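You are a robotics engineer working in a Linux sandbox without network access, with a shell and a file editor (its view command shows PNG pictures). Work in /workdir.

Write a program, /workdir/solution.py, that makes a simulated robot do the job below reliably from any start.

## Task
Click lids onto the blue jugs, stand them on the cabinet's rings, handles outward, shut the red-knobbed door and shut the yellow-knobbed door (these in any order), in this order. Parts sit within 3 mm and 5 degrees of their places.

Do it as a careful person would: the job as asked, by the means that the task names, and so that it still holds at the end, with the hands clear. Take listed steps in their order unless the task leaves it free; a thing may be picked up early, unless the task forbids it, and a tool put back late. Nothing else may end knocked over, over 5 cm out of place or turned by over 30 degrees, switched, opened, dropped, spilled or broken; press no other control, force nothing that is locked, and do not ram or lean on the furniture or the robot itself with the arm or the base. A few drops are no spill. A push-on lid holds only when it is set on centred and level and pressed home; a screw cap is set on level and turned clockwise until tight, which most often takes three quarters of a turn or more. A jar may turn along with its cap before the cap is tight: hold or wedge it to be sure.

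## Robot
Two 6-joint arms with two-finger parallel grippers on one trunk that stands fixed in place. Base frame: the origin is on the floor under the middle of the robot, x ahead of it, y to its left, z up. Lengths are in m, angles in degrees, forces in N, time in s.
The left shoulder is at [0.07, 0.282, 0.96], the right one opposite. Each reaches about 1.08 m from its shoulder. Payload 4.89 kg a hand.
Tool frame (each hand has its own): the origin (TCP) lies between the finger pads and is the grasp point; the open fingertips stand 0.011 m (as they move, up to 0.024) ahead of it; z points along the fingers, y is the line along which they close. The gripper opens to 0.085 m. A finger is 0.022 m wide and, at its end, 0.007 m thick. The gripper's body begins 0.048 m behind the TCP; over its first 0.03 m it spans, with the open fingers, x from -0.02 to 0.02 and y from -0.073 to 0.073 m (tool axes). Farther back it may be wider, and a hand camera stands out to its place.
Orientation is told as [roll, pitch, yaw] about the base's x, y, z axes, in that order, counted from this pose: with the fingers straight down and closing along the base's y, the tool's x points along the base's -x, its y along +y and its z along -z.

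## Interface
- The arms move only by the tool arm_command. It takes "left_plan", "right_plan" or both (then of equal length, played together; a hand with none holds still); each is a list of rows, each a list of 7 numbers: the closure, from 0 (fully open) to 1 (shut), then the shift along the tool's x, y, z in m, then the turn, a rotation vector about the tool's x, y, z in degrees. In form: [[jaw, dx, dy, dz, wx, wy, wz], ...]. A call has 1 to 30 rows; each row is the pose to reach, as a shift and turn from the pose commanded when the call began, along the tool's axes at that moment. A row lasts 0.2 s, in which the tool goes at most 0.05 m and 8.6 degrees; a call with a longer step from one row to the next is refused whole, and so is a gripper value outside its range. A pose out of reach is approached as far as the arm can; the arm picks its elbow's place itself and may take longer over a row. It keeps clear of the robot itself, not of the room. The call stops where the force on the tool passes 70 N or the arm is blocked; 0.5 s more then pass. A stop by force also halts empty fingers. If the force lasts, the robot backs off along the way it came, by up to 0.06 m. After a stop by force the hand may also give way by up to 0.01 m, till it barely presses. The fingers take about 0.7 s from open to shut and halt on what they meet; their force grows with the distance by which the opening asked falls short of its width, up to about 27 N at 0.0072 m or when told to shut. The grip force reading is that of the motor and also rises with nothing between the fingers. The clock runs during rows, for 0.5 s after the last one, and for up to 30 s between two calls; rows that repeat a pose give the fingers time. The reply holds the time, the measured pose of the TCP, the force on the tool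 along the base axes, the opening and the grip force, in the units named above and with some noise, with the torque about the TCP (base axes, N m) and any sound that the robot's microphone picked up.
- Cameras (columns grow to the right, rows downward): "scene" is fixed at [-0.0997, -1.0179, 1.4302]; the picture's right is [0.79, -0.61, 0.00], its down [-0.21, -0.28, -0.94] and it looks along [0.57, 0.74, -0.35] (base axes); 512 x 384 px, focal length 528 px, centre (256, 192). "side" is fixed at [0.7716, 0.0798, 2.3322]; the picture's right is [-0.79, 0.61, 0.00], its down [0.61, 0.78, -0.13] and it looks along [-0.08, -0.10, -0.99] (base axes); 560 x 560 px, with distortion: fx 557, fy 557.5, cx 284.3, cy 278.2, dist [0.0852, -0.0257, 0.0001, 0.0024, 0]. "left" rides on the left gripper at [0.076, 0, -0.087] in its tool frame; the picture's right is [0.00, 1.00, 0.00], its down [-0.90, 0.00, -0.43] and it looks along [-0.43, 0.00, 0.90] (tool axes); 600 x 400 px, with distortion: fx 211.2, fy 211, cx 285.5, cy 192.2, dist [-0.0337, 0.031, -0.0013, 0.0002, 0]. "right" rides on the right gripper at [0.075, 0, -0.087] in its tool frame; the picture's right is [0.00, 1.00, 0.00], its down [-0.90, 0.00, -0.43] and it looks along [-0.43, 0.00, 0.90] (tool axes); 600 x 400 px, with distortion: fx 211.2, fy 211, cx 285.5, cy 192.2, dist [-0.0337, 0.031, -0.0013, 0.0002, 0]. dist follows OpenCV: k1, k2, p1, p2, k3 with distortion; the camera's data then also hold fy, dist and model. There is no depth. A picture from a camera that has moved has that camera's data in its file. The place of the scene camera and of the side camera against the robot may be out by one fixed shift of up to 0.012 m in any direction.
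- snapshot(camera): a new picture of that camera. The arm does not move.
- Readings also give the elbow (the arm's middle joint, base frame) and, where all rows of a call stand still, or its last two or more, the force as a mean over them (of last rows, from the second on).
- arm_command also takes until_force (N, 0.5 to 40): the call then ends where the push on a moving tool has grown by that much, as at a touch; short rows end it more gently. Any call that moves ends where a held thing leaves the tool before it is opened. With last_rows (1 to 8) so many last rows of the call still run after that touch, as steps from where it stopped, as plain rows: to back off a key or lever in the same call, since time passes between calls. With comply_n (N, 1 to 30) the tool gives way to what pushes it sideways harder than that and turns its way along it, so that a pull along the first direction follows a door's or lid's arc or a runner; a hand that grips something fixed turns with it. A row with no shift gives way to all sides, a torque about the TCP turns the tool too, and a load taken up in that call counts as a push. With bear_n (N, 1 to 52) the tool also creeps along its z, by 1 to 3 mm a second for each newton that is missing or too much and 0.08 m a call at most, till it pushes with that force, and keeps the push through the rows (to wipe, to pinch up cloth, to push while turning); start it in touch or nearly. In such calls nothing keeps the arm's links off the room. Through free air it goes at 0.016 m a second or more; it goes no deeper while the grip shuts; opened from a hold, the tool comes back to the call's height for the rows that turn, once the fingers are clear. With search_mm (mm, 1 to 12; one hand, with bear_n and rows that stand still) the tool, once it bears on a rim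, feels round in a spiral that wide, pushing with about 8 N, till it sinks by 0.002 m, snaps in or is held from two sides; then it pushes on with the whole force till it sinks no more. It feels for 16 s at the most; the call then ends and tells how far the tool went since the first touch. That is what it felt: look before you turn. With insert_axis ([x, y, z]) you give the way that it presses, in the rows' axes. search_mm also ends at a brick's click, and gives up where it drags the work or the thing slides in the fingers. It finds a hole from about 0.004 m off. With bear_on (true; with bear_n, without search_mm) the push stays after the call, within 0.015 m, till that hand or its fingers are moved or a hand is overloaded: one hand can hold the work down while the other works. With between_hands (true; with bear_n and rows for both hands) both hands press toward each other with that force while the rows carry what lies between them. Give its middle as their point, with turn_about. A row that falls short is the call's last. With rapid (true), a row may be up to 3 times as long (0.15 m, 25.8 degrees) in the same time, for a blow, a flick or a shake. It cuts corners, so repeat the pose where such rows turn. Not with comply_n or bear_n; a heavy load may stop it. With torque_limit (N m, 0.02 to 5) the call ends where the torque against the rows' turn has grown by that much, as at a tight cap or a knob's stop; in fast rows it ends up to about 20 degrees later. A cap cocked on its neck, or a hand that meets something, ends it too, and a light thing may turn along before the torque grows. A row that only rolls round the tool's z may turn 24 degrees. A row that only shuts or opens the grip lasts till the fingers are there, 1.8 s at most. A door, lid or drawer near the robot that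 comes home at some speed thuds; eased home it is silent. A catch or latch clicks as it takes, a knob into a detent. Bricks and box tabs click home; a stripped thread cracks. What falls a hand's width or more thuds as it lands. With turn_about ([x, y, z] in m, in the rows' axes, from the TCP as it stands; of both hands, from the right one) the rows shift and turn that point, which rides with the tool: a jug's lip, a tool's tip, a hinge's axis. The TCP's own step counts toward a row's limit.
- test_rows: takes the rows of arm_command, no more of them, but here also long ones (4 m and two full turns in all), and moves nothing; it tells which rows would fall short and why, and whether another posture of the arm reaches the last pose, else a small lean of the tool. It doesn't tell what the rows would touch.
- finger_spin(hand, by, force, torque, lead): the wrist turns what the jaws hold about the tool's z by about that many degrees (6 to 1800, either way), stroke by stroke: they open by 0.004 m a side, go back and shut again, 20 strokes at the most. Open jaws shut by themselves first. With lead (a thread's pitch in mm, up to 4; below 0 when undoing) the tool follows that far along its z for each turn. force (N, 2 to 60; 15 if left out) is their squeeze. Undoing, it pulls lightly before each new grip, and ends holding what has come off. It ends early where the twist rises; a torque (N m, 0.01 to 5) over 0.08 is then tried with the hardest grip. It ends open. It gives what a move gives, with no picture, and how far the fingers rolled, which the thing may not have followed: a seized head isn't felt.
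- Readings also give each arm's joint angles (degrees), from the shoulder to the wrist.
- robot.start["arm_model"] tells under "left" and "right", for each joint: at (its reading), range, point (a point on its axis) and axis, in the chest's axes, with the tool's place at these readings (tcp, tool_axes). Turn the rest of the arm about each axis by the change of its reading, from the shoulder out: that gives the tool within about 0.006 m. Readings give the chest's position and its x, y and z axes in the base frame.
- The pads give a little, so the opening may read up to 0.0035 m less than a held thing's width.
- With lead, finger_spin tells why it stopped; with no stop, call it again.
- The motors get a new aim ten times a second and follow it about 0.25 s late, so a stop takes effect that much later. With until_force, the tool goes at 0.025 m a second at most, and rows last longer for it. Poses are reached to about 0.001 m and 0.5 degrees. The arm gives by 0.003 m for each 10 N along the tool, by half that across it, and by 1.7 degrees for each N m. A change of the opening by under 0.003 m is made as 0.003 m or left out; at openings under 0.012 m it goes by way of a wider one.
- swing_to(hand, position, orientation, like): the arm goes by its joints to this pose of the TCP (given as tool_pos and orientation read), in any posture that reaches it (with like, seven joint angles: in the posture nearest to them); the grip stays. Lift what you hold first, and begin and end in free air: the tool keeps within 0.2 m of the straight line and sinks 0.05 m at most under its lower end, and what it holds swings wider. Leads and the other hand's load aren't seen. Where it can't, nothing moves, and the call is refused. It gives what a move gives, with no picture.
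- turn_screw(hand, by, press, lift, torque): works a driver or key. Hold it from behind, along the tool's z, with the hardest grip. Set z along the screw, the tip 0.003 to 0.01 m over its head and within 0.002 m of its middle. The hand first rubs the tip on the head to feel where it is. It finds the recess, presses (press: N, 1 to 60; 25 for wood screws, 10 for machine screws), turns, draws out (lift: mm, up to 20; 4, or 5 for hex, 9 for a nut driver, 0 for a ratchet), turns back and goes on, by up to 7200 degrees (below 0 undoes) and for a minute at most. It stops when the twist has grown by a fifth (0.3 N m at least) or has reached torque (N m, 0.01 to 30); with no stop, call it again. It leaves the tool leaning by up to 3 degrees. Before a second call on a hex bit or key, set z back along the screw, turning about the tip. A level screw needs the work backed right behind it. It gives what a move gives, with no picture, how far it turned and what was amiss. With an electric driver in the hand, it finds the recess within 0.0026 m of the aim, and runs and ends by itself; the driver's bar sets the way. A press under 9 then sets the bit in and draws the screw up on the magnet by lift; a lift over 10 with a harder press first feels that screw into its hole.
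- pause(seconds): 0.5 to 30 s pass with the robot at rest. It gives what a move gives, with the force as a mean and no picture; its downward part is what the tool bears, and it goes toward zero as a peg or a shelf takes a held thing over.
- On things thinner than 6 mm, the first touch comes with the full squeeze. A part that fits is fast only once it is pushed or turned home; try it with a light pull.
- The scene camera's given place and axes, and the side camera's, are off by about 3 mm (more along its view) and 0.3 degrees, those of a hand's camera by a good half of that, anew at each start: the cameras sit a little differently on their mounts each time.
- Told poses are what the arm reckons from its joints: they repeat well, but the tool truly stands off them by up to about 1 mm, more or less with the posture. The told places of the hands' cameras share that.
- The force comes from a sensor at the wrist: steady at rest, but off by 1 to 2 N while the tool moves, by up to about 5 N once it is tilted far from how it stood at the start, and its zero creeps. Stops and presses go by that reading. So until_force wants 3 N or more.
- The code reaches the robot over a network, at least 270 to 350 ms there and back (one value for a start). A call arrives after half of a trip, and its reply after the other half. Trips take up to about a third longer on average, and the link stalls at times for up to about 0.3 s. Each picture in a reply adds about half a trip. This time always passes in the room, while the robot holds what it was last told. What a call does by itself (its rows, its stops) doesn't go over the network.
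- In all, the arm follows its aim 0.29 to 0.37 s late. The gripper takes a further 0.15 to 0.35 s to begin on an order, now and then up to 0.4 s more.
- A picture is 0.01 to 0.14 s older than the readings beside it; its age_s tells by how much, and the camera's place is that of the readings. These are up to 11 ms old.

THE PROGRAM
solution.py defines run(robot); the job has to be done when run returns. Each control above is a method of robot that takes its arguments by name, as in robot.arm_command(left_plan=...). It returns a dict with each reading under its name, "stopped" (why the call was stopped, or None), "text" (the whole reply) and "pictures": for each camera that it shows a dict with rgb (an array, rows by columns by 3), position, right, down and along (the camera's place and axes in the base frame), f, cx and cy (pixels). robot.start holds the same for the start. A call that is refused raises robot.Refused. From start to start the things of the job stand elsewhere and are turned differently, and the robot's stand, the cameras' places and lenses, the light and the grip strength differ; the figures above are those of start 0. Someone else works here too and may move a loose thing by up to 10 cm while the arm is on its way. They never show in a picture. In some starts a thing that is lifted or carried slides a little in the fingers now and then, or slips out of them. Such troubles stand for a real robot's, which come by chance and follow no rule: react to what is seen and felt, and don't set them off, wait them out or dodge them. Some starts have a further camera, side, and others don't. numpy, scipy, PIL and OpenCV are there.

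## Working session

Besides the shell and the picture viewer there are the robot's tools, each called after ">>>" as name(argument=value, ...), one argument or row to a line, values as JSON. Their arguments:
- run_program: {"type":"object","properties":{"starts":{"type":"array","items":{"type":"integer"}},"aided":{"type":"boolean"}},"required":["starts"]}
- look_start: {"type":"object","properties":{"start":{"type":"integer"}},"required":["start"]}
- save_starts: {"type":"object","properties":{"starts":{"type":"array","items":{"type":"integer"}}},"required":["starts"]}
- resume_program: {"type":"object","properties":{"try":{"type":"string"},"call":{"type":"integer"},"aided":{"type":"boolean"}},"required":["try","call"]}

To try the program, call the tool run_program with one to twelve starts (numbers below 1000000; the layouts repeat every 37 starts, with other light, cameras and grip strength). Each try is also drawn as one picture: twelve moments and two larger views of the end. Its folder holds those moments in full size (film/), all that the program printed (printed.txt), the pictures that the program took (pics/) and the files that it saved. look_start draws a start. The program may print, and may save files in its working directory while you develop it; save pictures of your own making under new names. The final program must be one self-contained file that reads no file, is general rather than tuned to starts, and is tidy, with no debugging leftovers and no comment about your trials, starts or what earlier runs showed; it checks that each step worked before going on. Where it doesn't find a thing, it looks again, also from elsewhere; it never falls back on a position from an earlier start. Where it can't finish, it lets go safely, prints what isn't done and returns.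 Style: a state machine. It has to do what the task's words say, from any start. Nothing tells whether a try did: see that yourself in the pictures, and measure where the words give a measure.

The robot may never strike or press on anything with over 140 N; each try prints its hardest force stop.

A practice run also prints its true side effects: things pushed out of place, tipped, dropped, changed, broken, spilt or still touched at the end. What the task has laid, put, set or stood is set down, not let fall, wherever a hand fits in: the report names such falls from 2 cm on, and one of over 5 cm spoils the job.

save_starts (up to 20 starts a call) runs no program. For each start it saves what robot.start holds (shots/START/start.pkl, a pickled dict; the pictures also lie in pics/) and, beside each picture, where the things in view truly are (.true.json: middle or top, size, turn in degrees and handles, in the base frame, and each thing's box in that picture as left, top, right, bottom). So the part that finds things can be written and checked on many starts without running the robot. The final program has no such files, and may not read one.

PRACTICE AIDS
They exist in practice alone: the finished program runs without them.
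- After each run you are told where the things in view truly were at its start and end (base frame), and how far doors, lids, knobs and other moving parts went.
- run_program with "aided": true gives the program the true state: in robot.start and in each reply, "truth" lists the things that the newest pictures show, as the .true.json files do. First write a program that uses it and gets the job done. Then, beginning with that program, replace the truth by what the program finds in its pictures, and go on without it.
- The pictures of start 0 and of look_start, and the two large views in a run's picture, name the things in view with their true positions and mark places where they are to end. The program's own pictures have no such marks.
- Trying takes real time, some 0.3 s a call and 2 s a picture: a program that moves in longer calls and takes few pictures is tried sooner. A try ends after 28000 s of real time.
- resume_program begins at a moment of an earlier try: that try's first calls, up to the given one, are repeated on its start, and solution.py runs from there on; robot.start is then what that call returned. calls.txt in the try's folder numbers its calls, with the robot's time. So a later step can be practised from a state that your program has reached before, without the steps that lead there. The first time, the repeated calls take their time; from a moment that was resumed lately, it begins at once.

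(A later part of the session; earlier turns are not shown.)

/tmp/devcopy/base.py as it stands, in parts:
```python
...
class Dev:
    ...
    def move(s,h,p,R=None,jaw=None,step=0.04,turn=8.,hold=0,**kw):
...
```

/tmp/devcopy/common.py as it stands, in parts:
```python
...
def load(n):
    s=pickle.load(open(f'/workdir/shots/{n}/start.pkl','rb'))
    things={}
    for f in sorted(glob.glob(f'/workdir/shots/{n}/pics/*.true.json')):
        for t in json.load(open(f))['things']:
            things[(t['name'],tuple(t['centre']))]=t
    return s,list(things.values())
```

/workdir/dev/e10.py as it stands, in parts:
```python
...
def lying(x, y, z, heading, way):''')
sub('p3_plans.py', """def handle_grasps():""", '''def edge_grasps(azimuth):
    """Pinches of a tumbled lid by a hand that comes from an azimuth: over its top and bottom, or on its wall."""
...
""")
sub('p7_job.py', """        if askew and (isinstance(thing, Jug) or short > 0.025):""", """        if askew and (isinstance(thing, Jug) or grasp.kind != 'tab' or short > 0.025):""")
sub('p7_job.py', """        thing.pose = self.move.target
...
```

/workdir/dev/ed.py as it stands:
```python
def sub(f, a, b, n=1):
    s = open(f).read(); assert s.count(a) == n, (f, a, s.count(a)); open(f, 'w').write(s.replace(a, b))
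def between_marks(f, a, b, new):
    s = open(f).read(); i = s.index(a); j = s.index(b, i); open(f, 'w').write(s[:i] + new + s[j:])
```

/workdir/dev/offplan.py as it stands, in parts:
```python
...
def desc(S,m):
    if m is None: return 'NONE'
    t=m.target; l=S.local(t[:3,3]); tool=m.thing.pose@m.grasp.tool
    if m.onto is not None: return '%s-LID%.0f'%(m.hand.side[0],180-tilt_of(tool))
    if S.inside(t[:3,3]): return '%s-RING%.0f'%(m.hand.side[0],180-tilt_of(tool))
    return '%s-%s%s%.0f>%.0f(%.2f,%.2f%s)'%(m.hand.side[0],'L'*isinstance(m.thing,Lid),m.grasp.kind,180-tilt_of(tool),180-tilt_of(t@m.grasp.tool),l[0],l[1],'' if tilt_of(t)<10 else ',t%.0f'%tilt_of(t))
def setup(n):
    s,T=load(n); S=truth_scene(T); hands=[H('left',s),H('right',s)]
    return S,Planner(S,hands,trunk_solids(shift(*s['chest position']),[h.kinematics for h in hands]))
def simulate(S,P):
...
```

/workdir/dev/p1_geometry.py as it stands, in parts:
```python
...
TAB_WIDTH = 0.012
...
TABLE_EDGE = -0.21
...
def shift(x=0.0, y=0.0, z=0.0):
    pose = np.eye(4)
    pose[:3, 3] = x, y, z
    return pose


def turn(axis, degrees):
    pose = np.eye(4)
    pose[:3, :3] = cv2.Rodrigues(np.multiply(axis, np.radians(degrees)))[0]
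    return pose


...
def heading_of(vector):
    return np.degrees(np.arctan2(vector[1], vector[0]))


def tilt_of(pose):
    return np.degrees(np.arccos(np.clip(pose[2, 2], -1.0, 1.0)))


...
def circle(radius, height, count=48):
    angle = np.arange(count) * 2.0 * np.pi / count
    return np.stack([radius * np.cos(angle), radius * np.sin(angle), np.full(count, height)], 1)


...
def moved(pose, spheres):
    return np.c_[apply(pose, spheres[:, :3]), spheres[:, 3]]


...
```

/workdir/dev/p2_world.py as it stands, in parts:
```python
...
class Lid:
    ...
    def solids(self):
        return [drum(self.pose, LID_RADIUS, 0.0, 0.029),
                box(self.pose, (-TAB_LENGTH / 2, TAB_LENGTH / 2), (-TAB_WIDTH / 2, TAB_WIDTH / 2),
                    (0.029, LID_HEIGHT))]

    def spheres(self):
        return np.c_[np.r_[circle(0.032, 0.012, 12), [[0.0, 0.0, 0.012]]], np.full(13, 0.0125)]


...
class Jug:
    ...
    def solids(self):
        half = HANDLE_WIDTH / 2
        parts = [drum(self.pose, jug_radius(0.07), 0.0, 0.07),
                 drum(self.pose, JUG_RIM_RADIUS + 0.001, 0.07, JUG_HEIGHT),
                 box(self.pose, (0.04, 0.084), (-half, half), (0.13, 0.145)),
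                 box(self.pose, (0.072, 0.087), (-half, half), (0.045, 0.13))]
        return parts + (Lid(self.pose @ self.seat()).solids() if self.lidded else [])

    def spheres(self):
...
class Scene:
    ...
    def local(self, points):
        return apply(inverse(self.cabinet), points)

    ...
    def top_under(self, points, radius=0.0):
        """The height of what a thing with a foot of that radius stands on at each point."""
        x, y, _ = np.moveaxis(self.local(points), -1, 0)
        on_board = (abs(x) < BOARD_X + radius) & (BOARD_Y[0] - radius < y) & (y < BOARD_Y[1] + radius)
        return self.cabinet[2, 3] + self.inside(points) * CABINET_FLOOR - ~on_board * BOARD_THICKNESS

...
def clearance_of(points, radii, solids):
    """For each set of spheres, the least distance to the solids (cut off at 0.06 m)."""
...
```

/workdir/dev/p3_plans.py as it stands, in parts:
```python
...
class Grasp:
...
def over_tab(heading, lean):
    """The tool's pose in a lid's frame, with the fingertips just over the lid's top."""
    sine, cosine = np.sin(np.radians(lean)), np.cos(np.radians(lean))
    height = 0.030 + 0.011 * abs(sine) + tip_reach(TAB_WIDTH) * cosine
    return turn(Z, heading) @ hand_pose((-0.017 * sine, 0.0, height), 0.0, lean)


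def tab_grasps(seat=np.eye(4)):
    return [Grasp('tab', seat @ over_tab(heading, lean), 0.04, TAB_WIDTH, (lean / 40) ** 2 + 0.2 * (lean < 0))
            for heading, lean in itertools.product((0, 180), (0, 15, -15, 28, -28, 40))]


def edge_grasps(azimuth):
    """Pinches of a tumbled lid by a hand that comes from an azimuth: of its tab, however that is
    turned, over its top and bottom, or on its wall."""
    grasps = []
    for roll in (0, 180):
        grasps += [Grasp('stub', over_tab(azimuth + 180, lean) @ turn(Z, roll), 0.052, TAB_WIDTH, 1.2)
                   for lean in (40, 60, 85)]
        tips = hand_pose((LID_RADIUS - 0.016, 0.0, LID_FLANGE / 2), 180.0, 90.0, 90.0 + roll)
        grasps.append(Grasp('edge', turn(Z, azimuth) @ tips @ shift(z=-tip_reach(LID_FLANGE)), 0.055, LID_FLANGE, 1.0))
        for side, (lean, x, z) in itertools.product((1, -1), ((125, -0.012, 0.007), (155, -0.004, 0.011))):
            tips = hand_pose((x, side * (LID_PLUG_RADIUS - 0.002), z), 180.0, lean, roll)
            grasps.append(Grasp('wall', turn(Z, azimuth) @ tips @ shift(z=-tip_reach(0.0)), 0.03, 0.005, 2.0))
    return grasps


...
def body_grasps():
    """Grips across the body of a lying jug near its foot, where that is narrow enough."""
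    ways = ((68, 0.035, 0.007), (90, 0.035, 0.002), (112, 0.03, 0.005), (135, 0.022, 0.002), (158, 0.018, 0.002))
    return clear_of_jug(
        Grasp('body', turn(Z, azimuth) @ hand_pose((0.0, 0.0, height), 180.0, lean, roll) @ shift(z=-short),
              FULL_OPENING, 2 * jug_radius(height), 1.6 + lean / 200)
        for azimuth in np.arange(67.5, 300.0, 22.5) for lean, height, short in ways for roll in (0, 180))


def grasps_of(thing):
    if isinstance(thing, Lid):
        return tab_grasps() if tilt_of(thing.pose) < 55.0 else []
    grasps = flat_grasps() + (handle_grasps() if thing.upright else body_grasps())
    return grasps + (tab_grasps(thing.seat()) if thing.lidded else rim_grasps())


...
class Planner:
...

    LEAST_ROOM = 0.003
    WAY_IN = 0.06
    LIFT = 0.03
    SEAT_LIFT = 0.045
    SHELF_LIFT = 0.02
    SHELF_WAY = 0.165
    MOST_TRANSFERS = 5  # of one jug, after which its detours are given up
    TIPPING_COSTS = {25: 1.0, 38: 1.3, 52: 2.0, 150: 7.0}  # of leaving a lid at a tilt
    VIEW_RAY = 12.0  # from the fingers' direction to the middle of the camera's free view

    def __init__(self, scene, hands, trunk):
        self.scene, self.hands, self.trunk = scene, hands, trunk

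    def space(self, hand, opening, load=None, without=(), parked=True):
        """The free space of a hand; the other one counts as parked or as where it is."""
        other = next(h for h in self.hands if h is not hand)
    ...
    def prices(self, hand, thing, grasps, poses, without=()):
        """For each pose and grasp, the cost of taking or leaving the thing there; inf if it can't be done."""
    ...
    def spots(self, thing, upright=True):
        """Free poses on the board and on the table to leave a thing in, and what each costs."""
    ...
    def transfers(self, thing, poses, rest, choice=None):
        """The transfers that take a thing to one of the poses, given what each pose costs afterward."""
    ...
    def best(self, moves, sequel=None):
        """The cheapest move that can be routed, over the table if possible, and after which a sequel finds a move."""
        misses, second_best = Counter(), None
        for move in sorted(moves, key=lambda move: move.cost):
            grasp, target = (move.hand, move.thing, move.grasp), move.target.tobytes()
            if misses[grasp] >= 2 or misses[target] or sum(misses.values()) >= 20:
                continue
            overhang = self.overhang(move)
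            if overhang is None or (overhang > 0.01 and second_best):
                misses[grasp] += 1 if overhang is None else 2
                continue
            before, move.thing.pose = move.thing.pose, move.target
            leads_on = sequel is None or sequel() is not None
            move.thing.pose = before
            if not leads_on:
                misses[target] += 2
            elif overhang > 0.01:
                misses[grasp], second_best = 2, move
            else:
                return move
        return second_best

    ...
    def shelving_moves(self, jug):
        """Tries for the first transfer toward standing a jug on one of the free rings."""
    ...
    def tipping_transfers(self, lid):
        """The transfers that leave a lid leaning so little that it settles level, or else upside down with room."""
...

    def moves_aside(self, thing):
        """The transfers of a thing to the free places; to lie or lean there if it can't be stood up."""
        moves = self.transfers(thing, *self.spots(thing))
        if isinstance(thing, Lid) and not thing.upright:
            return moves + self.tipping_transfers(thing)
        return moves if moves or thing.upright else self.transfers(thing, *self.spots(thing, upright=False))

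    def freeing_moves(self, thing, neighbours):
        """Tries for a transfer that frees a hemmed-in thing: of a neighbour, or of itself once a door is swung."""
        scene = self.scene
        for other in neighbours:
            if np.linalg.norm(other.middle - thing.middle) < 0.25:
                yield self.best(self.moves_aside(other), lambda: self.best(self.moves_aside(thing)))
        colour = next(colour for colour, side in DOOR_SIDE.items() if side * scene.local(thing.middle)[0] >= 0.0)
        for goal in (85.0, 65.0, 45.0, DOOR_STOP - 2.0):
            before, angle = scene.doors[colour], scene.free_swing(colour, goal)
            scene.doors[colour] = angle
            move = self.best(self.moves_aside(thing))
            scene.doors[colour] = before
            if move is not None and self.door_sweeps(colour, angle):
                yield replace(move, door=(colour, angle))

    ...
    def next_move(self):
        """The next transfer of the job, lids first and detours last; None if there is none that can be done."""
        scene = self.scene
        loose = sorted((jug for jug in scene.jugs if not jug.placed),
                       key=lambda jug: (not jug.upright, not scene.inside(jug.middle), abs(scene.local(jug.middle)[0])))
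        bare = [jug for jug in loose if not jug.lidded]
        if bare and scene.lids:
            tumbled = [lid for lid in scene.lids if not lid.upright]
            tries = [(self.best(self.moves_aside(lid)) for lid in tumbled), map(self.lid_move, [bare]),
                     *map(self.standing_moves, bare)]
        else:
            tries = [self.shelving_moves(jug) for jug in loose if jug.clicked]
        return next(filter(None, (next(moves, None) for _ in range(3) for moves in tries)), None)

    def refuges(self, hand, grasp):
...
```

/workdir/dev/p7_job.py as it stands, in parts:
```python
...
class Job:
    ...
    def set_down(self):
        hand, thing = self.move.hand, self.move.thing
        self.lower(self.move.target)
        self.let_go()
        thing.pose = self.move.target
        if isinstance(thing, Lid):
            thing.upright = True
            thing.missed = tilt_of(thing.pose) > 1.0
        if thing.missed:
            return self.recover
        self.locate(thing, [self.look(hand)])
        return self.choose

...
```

```bash
cd /workdir/dev; python3 - <<'E'
from ed import *
f='p3_plans.py'
sub(f,'''    """Pinches of a tumbled lid by a hand that comes from an azimuth: of its tab, however that is
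    turned, over its top and bottom, or on its wall."""
    grasps = []
    for roll in (0, 180):
        grasps += [Grasp('stub', over_tab(azimuth + 180, lean) @ turn(Z, roll), 0.052, TAB_WIDTH, 1.2)
                   for lean in (40, 60, 85)]
''','''    """Pinches of a tumbled or hemmed-in lid by a hand that comes from an azimuth: of its tab, however
    that is turned, over its top and bottom, or on its wall."""
    grasps, askew = [], abs(np.sin(np.radians(2 * azimuth)))
    for roll in (0, 180):
        grasps += [Grasp('stub', over_tab(azimuth + 180, lean) @ turn(Z, roll), 0.052, TAB_WIDTH, 1.0 + 0.5 * askew)
                   for lean in (15, 28, 40, 60, 85)]
''')
sub(f,"TIPPING_COSTS = {25: 1.0,","TIPPING_COSTS = {0: 0.7, 25: 1.0,")
between_marks(f,'    def moves_aside(self, thing):','    def freeing_moves','''    def hemmed_in(self, thing):
        """Whether neither hand can take a thing in one of the usual ways."""
        return all(np.isinf(self.prices(hand, thing, grasps_of(thing), thing.pose)).all() for hand in self.hands)

    def moves_aside(self, thing):
        """The transfers of a thing to the free places, with any grip; to lie or lean there if it can't be stood up."""
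        moves = self.transfers(thing, *self.spots(thing))
        if isinstance(thing, Lid):
            return moves if moves and thing.upright else moves + self.tipping_transfers(thing)
        return moves or self.transfers(thing, *self.spots(thing, thing.upright), body_grasps() * thing.upright)

''')
sub(f,'''            tries = [self.shelving_moves(jug) for jug in loose if jug.clicked]
''','''            tries = [self.shelving_moves(jug) for jug in loose if jug.clicked]
        tries.append(self.best(self.moves_aside(thing)) for thing in scene.lids + loose if self.hemmed_in(thing))
''')
sub('p7_job.py',"thing.missed = tilt_of(thing.pose) > 1.0","thing.missed = self.move.grasp.kind != 'tab'")
E
cat > q56.py <<'E'
from offplan import *
import pickle
bad=pickle.load(open('/tmp/bad0.pkl','rb'))+pickle.load(open('/tmp/bad1.pkl','rb'))
want=sys.argv[2]
bad=[b for b in bad if (b[0]!=17 or b[1]==0) and (b[1]>2)==(want=='j')]
for n,i,pose in bad[int(sys.argv[1])::2]:
    S,P=setup(n); t=(S.lids+S.jugs)[i]; t.pose=pose; t0=time.time()
    if want=='l':
        m=P.best(P.moves_aside(t)); print(n,i,S.local(pose[:3,3]).round(2)[:2],desc(S,m),m and round(heading_of((m.grasp.tool)[:3,1])),'%.0fs'%(time.time()-t0),flush=True)
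    else:
        out,ok=simulate(S,P); print(n,i,S.local(pose[:3,3]).round(2)[:2],'OK' if ok else 'FAIL','%.0fs'%(time.time()-t0),*out,flush=True)
E
export OMP_NUM_THREADS=1; time (python3 q56.py 0 l > /tmp/a0.txt & python3 q56.py 1 l > /tmp/a1.txt; wait); cat /tmp/a0.txt /tmp/a1.txt
```

```text
0 2 [ 0.17 -0.11] r-Lstub15>15(0.11,-0.08) 0 1s
6 0 [-0.15 -0.05] r-Lstub28>28(-0.11,-0.09) 150 2s
8 0 [-0.12 -0.05] r-Lstub15>15(-0.11,-0.08) 180 2s
8 0 [-0.13 -0.05] r-Lstub15>15(-0.11,-0.08) 180 1s
10 2 [ 0.18 -0.13] r-Lstub40>40(0.11,-0.09) 0 2s
16 0 [-0.24  0.06] l-Lstub28>28(-0.37,-0.12) 150 2s
16 0 [-0.36  0.1 ] l-Lstub15>15(-0.37,-0.06) 180 5s
16 0 [-0.32  0.06] l-Lstub15>15(-0.37,-0.12) 180 2s
20 0 [-0.17 -0.1 ] r-Lstub28>28(-0.11,-0.08) 180 2s
22 2 [ 0.18 -0.13] r-Lstub28>28(0.11,-0.08) 0 2s
26 2 [ 0.17 -0.13] l-Lstub15>15(0.11,-0.08) 0 2s
28 0 [-0.13 -0.06] r-Lstub15>15(-0.11,-0.09) 180 3s
30 2 [ 0.13 -0.04] r-Lstub28>28(0.11,-0.09) 0 2s
1 0 [-0.15 -0.07] r-Lstub40>40(-0.11,-0.08) 0 2s
11 2 [ 0.12 -0.03] r-Lstub28>28(0.11,-0.09) 0 2s
13 2 [ 0.17 -0.14] r-Lstub15>15(0.11,-0.08) 0 2s
15 0 [-0.14 -0.03] r-Lstub28>28(-0.11,-0.08) 180 2s
17 0 [-0.24  0.04] l-Lstub28>28(-0.56,0.01) -120 2s
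17 0 [-0.28  0.14] l-Lstub15>15(-0.56,0.08) 0 3s
19 2 [ 0.18 -0.13] r-Lstub28>28(0.11,-0.08) 0 2s
21 2 [ 0.15 -0.07] r-Lstub15>15(0.11,-0.08) 0 2s
23 0 [-0.13 -0.04] r-Lstub28>28(-0.11,-0.08) 180 2s
25 2 [ 0.17 -0.11] r-Lstub28>28(0.11,-0.08) 0 2s
29 0 [-0.17 -0.13] r-Lstub15>15(-0.11,-0.09) 0 2s
33 2 [ 0.14 -0.07] r-Lstub15>15(0.11,-0.09) 0 2s
35 0 [-0.18 -0.13] r-Lstub15>15(-0.11,-0.09) 180 3s
35 1 [-0.29  0.1 ] l-Lstub15>15(-0.30,0.01) -30 2s
6 0 [-0.08 -0.03] r-Lstub28>28(-0.11,-0.09) 180 2s
6 2 [ 0.14 -0.06] r-Lstub15>15(0.11,-0.09) 0 2s
8 0 [-0.16 -0.08] r-Lstub40>40(-0.11,-0.08) 180 2s
8 2 [ 0.15 -0.05] r-Lstub28>28(0.11,-0.08) 120 1s
12 2 [ 0.17 -0.13] r-Lstub15>15(0.11,-0.08) 0 2s
16 0 [-0.24  0.22] l-Lstub28>28(-0.37,-0.12) 180 2s
16 0 [-0.24  0.06] l-Lstub15>15(-0.37,-0.12) 150 2s
16 2 [ 0.15 -0.07] l-Lstub15>15(0.11,-0.08) 0 2s
20 0 [-0.13 -0.03] r-Lstub40>40(-0.11,-0.08) 0 2s
26 0 [-0.11 -0.05] r-Lstub15>15(-0.11,-0.08) 180 2s
28 0 [-0.17 -0.11] r-Lstub28>28(-0.11,-0.09) 180 3s
30 0 [-0.14 -0.04] r-Lstub28>28(-0.56,0.08) 180 6s
36 2 [ 0.13 -0.04] r-Lstub40>40(0.11,-0.08) 0 2s
5 0 [-0.17 -0.09] r-Lstub28>28(-0.11,-0.09) 0 2s
11 2 [ 0.18 -0.12] r-Lstub28>28(0.11,-0.09) 0 2s
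15 0 [-0.17 -0.11] r-Lstub15>15(-0.11,-0.08) 180 3s
17 0 [-0.29  0.02] l-Lstub15>15(-0.56,0.08) 0 4s
17 0 [-0.27  0.03] l-Lstub15>15(-0.56,0.08) 0 3s
19 2 [ 0.13 -0.03] r-Lstub40>40(0.11,-0.08) 0 1s
21 2 [ 0.16 -0.1 ] r-Lstub15>15(0.11,-0.08) 0 2s
23 0 [-0.19 -0.14] r-Lstub28>28(-0.11,-0.08) 180 2s
23 2 [ 0.18 -0.13] r-Lstub40>40(0.11,-0.08) 180 2s
27 2 [ 0.12 -0.04] r-Lstub15>15(0.11,-0.09) 0 2s
33 0 [-0.15 -0.07] r-Lstub28>28(-0.11,-0.09) 180 2s
35 0 [-0.1  -0.04] r-Lstub15>15(-0.11,-0.09) 180 2s
35 1 [-0.27 -0.03] l-Lstub15>15(-0.30,0.01) 0 2s
real	0m56.638s
user	1m50.508s
sys	0m0.643s
```

```bash
cd /workdir/dev; python3 - <<'E'
from ed import *
f='p3_plans.py'
sub(f,"leads_on = sequel is None or sequel() is not None","leads_on = sequel is None or sequel()")
sub(f,"and after which a sequel finds a move.","and after which the sequel is true.")
sub(f,'''        tries.append(self.best(self.moves_aside(thing)) for thing in scene.lids + loose if self.hemmed_in(thing))
''','''        tries.append(self.best(self.moves_aside(thing), lambda: not self.hemmed_in(thing))
                     for thing in scene.lids + loose if thing.upright and self.hemmed_in(thing))
''')
E
export OMP_NUM_THREADS=1; time (python3 q56.py 0 j > /tmp/a0.txt & python3 q56.py 1 j > /tmp/a1.txt; wait); cat /tmp/a0.txt /tmp/a1.txt
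```

```text
16 3 [-0.37  0.07] OK 29s r-LID0 l-LID0 CLEAR l-tab0>0(-0.37,0.01) l-rim86>0(-0.56,0.01) l-LID0 r-tab0>0(0.11,-0.08) l-RING65 l-tab0>0(-0.11,-0.08) r-RING65 l-RING65
20 5 [0.37 0.03] OK 23s r-LID0 r-LID40 l-shelve65>65(-0.30,0.08) r-LID15 l-tab0>0(-0.11,-0.08) r-RING65 r-tab40>40(0.00,-0.09) r-RING65 l-tab0>0(-0.11,-0.08) r-RING65Traceback (most recent call last):
  File "/workdir/dev/q56.py", line 11, in <module>
    out,ok=simulate(S,P); print(n,i,S.local(pose[:3,3]).round(2)[:2],'OK' if ok else 'FAIL','%.0fs'%(time.time()-t0),*out,flush=True)
           ~~~~~~~~^^^^^
  File "/workdir/dev/offplan.py", line 20, in simulate
    m=P.next_move() or (out.append('CLEAR') or P.clearing_move()); out.append(desc(S,m))
      ~~~~~~~~~~~^^
  File "<string>", line 1031, in next_move
  File "<string>", line 1031, in <genexpr>
  File "<string>", line 1029, in <genexpr>
  File "<string>", line 991, in moves_aside
TypeError: can't multiply sequence by non-int of type 'numpy.bool'
Traceback (most recent call last):
  File "/workdir/dev/q56.py", line 11, in <module>
    out,ok=simulate(S,P); print(n,i,S.local(pose[:3,3]).round(2)[:2],'OK' if ok else 'FAIL','%.0fs'%(time.time()-t0),*out,flush=True)
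           ~~~~~~~~^^^^^
  File "/workdir/dev/offplan.py", line 20, in simulate
    m=P.next_move() or (out.append('CLEAR') or P.clearing_move()); out.append(desc(S,m))
      ~~~~~~~~~~~^^
  File "<string>", line 1031, in next_move
  File "<string>", line 1031, in <genexpr>
  File "<string>", line 1029, in <genexpr>
  File "<string>", line 991, in moves_aside
TypeError: can't multiply sequence by non-int of type 'numpy.bool'

real	0m58.789s
user	1m10.304s
sys	0m0.263s
```

```bash
cd /workdir/dev; python3 - <<'E'
from ed import *
f='p3_plans.py'
sub(f,'''        return moves or self.transfers(thing, *self.spots(thing, thing.upright), body_grasps() * thing.upright)
''','''        if thing.upright:
            return moves or self.transfers(thing, *self.spots(thing), body_grasps())
        return moves or self.transfers(thing, *self.spots(thing, upright=False))
''')
sub(f,"Grips across the body of a lying jug near","Grips across the body of a jug near")
E
export OMP_NUM_THREADS=1; time (python3 q56.py 0 j > /tmp/a0.txt & python3 q56.py 1 j > /tmp/a1.txt; wait); cat /tmp/a0.txt /tmp/a1.txt
```

```text
0 5 [0.52 0.03] FAIL 97s r-LID0 l-LID15 CLEAR r-Ltab0>0(0.11,-0.08) CLEAR l-tab0>0(-0.37,-0.06) CLEAR l-tab0>0(-0.30,0.08) CLEAR r-Ltab0>0(0.11,-0.08) CLEAR l-shelve65>65(-0.30,0.08) CLEAR l-tab0>0(-0.37,-0.06) CLEAR r-Ltab0>0(0.11,-0.08) CLEAR l-tab0>0(-0.30,0.08) CLEAR l-tab0>0(-0.37,-0.06) CLEAR r-Ltab0>0(0.11,-0.08) CLEAR l-tab0>0(-0.30,0.08) CLEAR l-tab0>0(-0.37,-0.06) CLEAR r-Ltab0>0(0.11,-0.08) CLEAR l-tab0>0(-0.30,0.08)
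20 5 [0.36 0.06] OK 29s r-LID0 l-shelve65>65(-0.30,0.08) r-LID15 CLEAR r-flat60>60(0.37,0.01) DOOR yellow 86 r-LID28 l-tab0>0(-0.11,-0.08) r-RING65 r-tab28>28(0.11,-0.08) r-RING65 l-tab0>0(-0.11,-0.08) r-RING65
20 5 [0.38 0.04] OK 31s r-LID0 l-shelve65>65(-0.30,0.08) r-LID15 CLEAR r-flat75>75(0.37,0.01) DOOR yellow 86 r-LID28 l-tab0>0(-0.11,-0.08) r-RING65 r-tab28>28(0.11,-0.08) r-RING65 l-tab0>0(-0.11,-0.08) r-RING65
1 5 [0.49 0.02] FAIL 97s r-LID0 r-LID15 CLEAR r-Ltab0>0(0.11,-0.08) CLEAR l-tab0>0(-0.37,-0.06) CLEAR l-shelve65>65(-0.30,0.08) CLEAR r-Ltab0>0(0.11,-0.08) CLEAR l-shelve65>65(-0.30,0.08) CLEAR l-tab0>0(-0.37,-0.06) CLEAR r-Ltab0>0(0.11,-0.08) CLEAR l-tab0>0(-0.37,-0.06) CLEAR l-tab0>0(-0.30,0.08) CLEAR r-Ltab0>0(0.11,-0.08) CLEAR l-tab0>0(-0.30,0.08) CLEAR l-tab0>0(-0.37,-0.06) CLEAR r-Ltab0>0(0.11,-0.08) CLEAR l-tab0>0(-0.30,0.08)
3 5 [ 0.38 -0.01] OK 24s r-LID0 l-LID15 r-LID40 l-tab0>0(0.00,-0.08) r-RING65 l-handle25>25(-0.11,-0.08) r-RING65 r-tab40>40(0.00,-0.08) r-RING65
13 5 [0.4  0.02] OK 28s r-LID15 l-flat24>90(-0.49,-0.12) r-LID0 CLEAR r-flat60>60(0.37,0.01) DOOR yellow 85 r-flat60>60(-0.00,-0.08) r-LID0 r-RING73 l-tab15>15(-0.11,-0.08) r-RING65 l-tab0>0(-0.11,-0.08) r-RING65
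13 5 [0.39 0.05] OK 36s r-LID15 l-flat24>90(-0.49,-0.12) r-LID0 CLEAR r-Ltab0>0(0.11,-0.08) CLEAR r-flat45>45(0.37,0.01) DOOR yellow 75 r-LID40 l-tab15>15(-0.11,-0.08) r-RING65 r-tab40>40(0.11,-0.08) r-RING65 l-tab0>0(-0.49,-0.12) r-RING65
15 5 [0.51 0.03] FAIL 98s r-LID0 r-LID15 CLEAR r-Ltab0>0(0.11,-0.08) CLEAR l-tab0>0(-0.37,0.08) CLEAR l-tab0>0(-0.49,-0.12) CLEAR r-Ltab0>0(0.11,-0.08) CLEAR l-tab0>0(-0.37,0.08) CLEAR l-tab0>0(-0.49,-0.12) CLEAR r-Ltab0>0(0.11,-0.08) CLEAR l-tab0>0(-0.37,0.08) CLEAR l-tab0>0(-0.49,-0.12) CLEAR r-Ltab0>0(0.11,-0.08) CLEAR l-tab0>0(-0.37,0.08) CLEAR l-tab0>0(-0.49,-0.12) CLEAR r-Ltab0>0(0.11,-0.08) CLEAR l-tab0>0(-0.37,0.08)
31 5 [0.39 0.04] OK 19s r-LID0 r-LID40 l-handle10>10(-0.11,-0.09) r-LID0 r-RING65 r-tab0>0(-0.11,-0.09) r-RING65 r-tab40>40(0.00,-0.09) r-RING65
16 3 [-0.37  0.07] OK 30s r-LID0 l-LID0 CLEAR l-tab0>0(-0.37,0.01) l-rim86>0(-0.56,0.01) l-LID0 r-tab0>0(0.11,-0.08) l-RING65 l-tab0>0(-0.11,-0.08) r-RING65 l-RING65
20 5 [0.37 0.03] OK 24s r-LID0 r-LID40 l-shelve65>65(-0.30,0.08) r-LID15 l-tab0>0(-0.11,-0.08) r-RING65 r-tab40>40(0.00,-0.09) r-RING65 l-tab0>0(-0.11,-0.08) r-RING65
22 5 [0.39 0.12] OK 23s r-LID0 r-LID0 CLEAR r-flat60>60(0.37,0.01) DOOR yellow 85 r-rim30>30(0.00,-0.09) r-LID0 r-tab0>0(0.00,-0.09) r-RING65 l-tab15>15(-0.11,-0.09) r-RING65 l-tab0>0(0.00,-0.09) r-RING65
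1 5 [0.39 0.06] OK 27s r-LID0 r-LID15 CLEAR r-rim45>45(0.37,0.01) DOOR yellow 85 r-rim30>30(-0.00,-0.08) r-LID0 l-tab0>0(-0.00,-0.08) r-RING65 l-tab0>0(-0.11,-0.08) r-RING65 l-tab0>0(-0.11,-0.08) r-RING65
3 5 [0.39 0.03] FAIL 90s r-LID0 l-LID15 CLEAR r-Ltab0>0(0.11,-0.08) CLEAR l-tab0>0(-0.30,0.08) CLEAR l-tab15>15(-0.37,-0.12) CLEAR r-Ltab0>0(0.11,-0.08) CLEAR l-tab0>0(-0.30,0.08) CLEAR l-tab0>0(-0.37,-0.06) CLEAR r-Ltab0>0(0.11,-0.08) CLEAR l-tab0>0(-0.30,0.08) CLEAR l-tab0>0(-0.37,-0.06) CLEAR r-Ltab0>0(0.11,-0.08) CLEAR l-tab0>0(-0.30,0.08) CLEAR l-tab0>0(-0.37,-0.06) CLEAR r-Ltab0>0(0.11,-0.08) CLEAR l-tab0>0(-0.30,0.08)
13 5 [ 0.46 -0.01] FAIL 85s r-LID15 l-flat24>90(-0.49,-0.12) r-LID0 CLEAR r-Ltab0>0(0.11,-0.08) CLEAR l-tab0>0(-0.37,0.08) CLEAR r-Ltab0>0(0.11,-0.08) CLEAR l-tab0>0(-0.37,0.08) CLEAR l-tab0>0(-0.49,-0.12) CLEAR r-Ltab0>0(0.11,-0.08) CLEAR l-tab0>0(-0.37,0.08) CLEAR l-tab0>0(-0.49,-0.12) CLEAR r-Ltab0>0(0.11,-0.08) CLEAR l-tab0>0(-0.37,0.08) CLEAR l-tab0>0(-0.49,-0.12) CLEAR r-Ltab0>0(0.11,-0.08) CLEAR l-tab0>0(-0.37,0.08)
15 5 [0.47 0.06] FAIL 102s r-LID0 r-LID15 CLEAR r-Ltab0>0(0.11,-0.08) CLEAR l-tab0>0(-0.37,0.08) CLEAR l-tab0>0(-0.49,-0.12) CLEAR r-Ltab0>0(0.11,-0.08) CLEAR l-tab0>0(-0.37,0.08) CLEAR l-tab0>0(-0.49,-0.12) CLEAR r-Ltab0>0(0.11,-0.08) CLEAR l-tab0>0(-0.37,0.08) CLEAR l-tab0>0(-0.49,-0.12) CLEAR r-Ltab0>0(0.11,-0.08) CLEAR l-tab0>0(-0.37,0.08) CLEAR l-tab0>0(-0.49,-0.12) CLEAR r-Ltab0>0(0.11,-0.08) CLEAR l-tab0>0(-0.37,0.08)
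15 5 [0.48 0.02] OK 27s r-LID0 r-LID15 CLEAR r-flat45>45(0.49,-0.06) DOOR yellow 91 r-LID40 l-tab0>0(-0.11,-0.08) r-RING65 l-tab0>0(-0.11,-0.08) r-RING65 r-flat60>60(0.11,-0.08) r-RING65
real	7m39.027s
user	14m15.562s
sys	0m0.837s
```

```bash
cd /workdir/dev; python3 - <<'E'
from ed import *
f='p3_plans.py'
sub(f,'''        if thing.upright:
            return moves or self.transfers(thing, *self.spots(thing), body_grasps())
        return moves or self.transfers(thing, *self.spots(thing, upright=False))
''','''        return moves if moves or thing.upright else self.transfers(thing, *self.spots(thing, upright=False))
''')
sub(f,"Grips across the body of a jug near","Grips across the body of a lying jug near")
sub(f,"to the free places, with any grip; to lie","to the free places; to lie")
sub(f,'''        tries.append(self.best(self.moves_aside(thing), lambda: not self.hemmed_in(thing))
                     for thing in scene.lids + loose if thing.upright and self.hemmed_in(thing))
''','')
sub(f,'''            tries = [(self.best(self.moves_aside(lid)) for lid in tumbled), map(self.lid_move, [bare]),
                     *map(self.standing_moves, bare)]
''','''            tries = [(self.best(self.moves_aside(lid)) for lid in tumbled), map(self.lid_move, [bare]),
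                     *map(self.standing_moves, bare),
                     (self.best(self.moves_aside(lid), lambda: not self.hemmed_in(lid))
                      for lid in scene.lids if lid.upright and self.hemmed_in(lid))]
''')
sub(f,'''    def hemmed_in(self, thing):
        """Whether neither hand can take a thing in one of the usual ways."""
        return all(np.isinf(self.prices(hand, thing, grasps_of(thing), thing.pose)).all() for hand in self.hands)
''','''    def hemmed_in(self, lid):
        """Whether neither hand has room to take a lid by the sides of its tab."""
        return all(np.isinf(self.prices(hand, lid, tab_grasps(), lid.pose)).all() for hand in self.hands)
''')
E
cat > q57.py <<'E'
# whole-job simulation after one random displacement (no turn), more cases
from offplan import *
import pickle
seed=int(sys.argv[2]); K=int(sys.argv[3])
for n in range(int(sys.argv[1]),37,2):
    rng=np.random.default_rng(1000*seed+n); done=0
    while done<K:
        S,P=setup(n); i=rng.integers(6); t=(S.lids+S.jugs)[i]; p0=t.pose
        a=rng.uniform(0,2*np.pi); r=rng.uniform(0.05,0.10); p=p0[:3,3]+[r*np.cos(a),r*np.sin(a),0]
        tops=S.top_under(p+circle(0.03,0,8))
        if np.ptp(tops)>0 or S.local(p)[1]<TABLE_EDGE+0.03: continue
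        t.pose=shift(r*np.cos(a),r*np.sin(a),tops[0]-S.top_under(p0[:3,3]))@p0
        sp=moved(t.pose,t.spheres()); room=clearance_of(sp[None,:,:3],sp[:,3],[s for s in S.solids((t,)) if not s.support])[0]
        if not 0.002<room<0.03: continue
        done+=1; t0=time.time(); pose=t.pose.copy(); out,ok=simulate(S,P)
        print(n,i,S.local(pose[:3,3]).round(3)[:2],'room %.3f'%room,'OK' if ok else 'FAIL',len(out),'%.0fs'%(time.time()-t0),*(out if not ok or 'CLEAR' in out or any('stub' in o for o in out) else []),flush=True)
        if not ok: pickle.dump((n,i,pose),open('/tmp/fail_%d_%d_%d.pkl'%(seed,n,done),'wb'))
E
export OMP_NUM_THREADS=1; time (timeout 560 python3 q57.py 0 1 1 > /tmp/a0.txt & timeout 560 python3 q57.py 1 1 1 > /tmp/a1.txt; wait); cat /tmp/a0.txt /tmp/a1.txt
```

```text
0 2 [ 0.109 -0.031] room 0.026 OK 10 32s r-LID0 l-LID15 r-Lstub28>28(0.11,-0.08) r-flat30>105(0.37,-0.13) r-LID15 l-tab0>0(0.00,-0.09) r-RING65 r-RING55 r-tab0>0(0.37,-0.13) r-RING65
2 3 [-0.241  0.058] room 0.011 OK 8 16s
4 5 [ 0.262 -0.022] room 0.006 OK 10 16s
6 2 [ 0.067 -0.046] room 0.007 OK 9 20s
8 2 [ 0.178 -0.153] room 0.019 OK 9 15s
10 0 [-0.061 -0.032] room 0.015 OK 9 19s
12 2 [ 0.093 -0.057] room 0.022 OK 8 19s
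14 5 [ 0.347 -0.134] room 0.019 OK 9 25s
16 4 [-0.501  0.031] room 0.023 OK 10 26s
18 5 [ 0.333 -0.088] room 0.025 OK 9 24s
20 3 [-0.376  0.055] room 0.006 OK 9 18s
22 0 [-0.082 -0.154] room 0.003 OK 9 18s
24 0 [-0.107 -0.122] room 0.018 OK 9 22s
26 1 [-0.033 -0.047] room 0.025 OK 9 25s
28 2 [ 0.096 -0.063] room 0.021 OK 10 25s
30 4 [-0.349 -0.032] room 0.013 OK 8 24s
32 2 [ 0.149 -0.063] room 0.011 OK 9 32s r-LID0 l-rim86>0(-0.37,-0.12) r-LID15 l-Lstub28>28(0.11,-0.08) l-rim67>15(-0.49,0.08) l-LID0 l-RING65 r-RING65 l-RING65
34 0 [-0.156 -0.066] room 0.006 OK 11 28s r-LID0 l-LID15 r-Lstub28>28(-0.11,-0.08) l-rim88>15(-0.37,-0.06) r-LID28 l-tab0>0(-0.11,-0.08) r-RING65 r-tab15>15(0.11,-0.08) l-RING65 l-tab15>15(-0.11,-0.08) r-RING65
36 1 [ 0.027 -0.042] room 0.022 OK 9 24s
1 1 [ 0.023 -0.059] room 0.028 OK 10 23s
3 3 [-0.237  0.207] room 0.026 OK 10 29s
5 1 [-0.023 -0.035] room 0.023 OK 10 33s
7 0 [-0.179 -0.142] room 0.014 OK 10 31s r-LID0 r-LID15 r-Lstub15>15(-0.11,-0.09) r-LID15 r-tab15>15(-0.00,-0.09) r-RING65 l-tab0>0(-0.30,0.01) r-RING65 l-tab0>0(-0.37,0.08) r-RING65
9 4 [-0.31  -0.068] room 0.025 OK 9 29s
11 5 [ 0.317 -0.035] room 0.012 OK 10 31s
13 5 [ 0.325 -0.087] room 0.019 OK 10 20s
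15 2 [ 0.146 -0.09 ] room 0.024 OK 9 24s
17 5 [ 0.325 -0.102] room 0.011 OK 11 36s r-LID0 r-LID15 l-Lstub28>28(-0.56,0.08) l-handle25>25(-0.49,-0.12) l-LID0 r-tab40>40(-0.00,-0.08) r-RING73 l-tab0>0(-0.11,-0.08) r-RING65 l-tab0>0(-0.49,-0.12) r-RING65
19 5 [ 0.332 -0.137] room 0.004 OK 9 34s
21 2 [ 0.129 -0.056] room 0.026 OK 9 27s r-LID0 r-LID15 r-Lstub15>15(0.11,-0.08) r-LID15 r-tab15>15(0.00,-0.09) r-RING65 r-RING65 r-tab28>28(0.11,-0.08) r-RING65
23 1 [ 0.053 -0.036] room 0.018 OK 10 29s
25 4 [-0.384 -0.016] room 0.011 OK 9 19s
27 0 [-0.063 -0.043] room 0.008 OK 9 22s
29 1 [ 0.06  -0.112] room 0.003 OK 9 26s
31 1 [ 0.028 -0.057] room 0.025 OK 10 22s
33 4 [-0.35  -0.145] room 0.019 OK 9 19s
35 1 [-0.35  0.04] room 0.007 OK 10 24s
real	8m2.743s
user	15m0.334s
sys	0m1.360s
```

```bash
cd /workdir/runs; for r in 017* 018* 022* 026* 029*; do if grep -qi "slipped\|empty\|not seen" $r/printed.txt; then echo "== $r"; cut -c1-110 $r/printed.txt | head -8; fi; done
```

```text
== 026_start300
carry: the lid has slipped out of the fingers
== 026_start307
seat_lid: the lid has slipped out of the fingers
take: the fingers met something on their way in
take: the fingers met something on their way in
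take: the fingers met something on their way in
take: the fingers met something on their way in
take: the fingers met something on their way in
== 026_start309
carry: the jug has slipped out of the fingers
carry: the jug has slipped out of the fingers
carry: the load is not seen in the fingers
shelve: the jug does not come down onto its ring
inspect: a jug is not where it was
choose: no move is left that would help
choose: no move is left that would help
choose: no move is left that would help
== 029_start313
take: a lid is not where it was
carry: the lid has slipped out of the fingers
choose: no move is left that would help
choose: no move is left that would help
choose: no move is left that would help
Not done: 1 of 3 jugs without a lid.
Not done: 3 of 3 jugs not on a ring.
Not done: the red-knobbed door is not shut.
```

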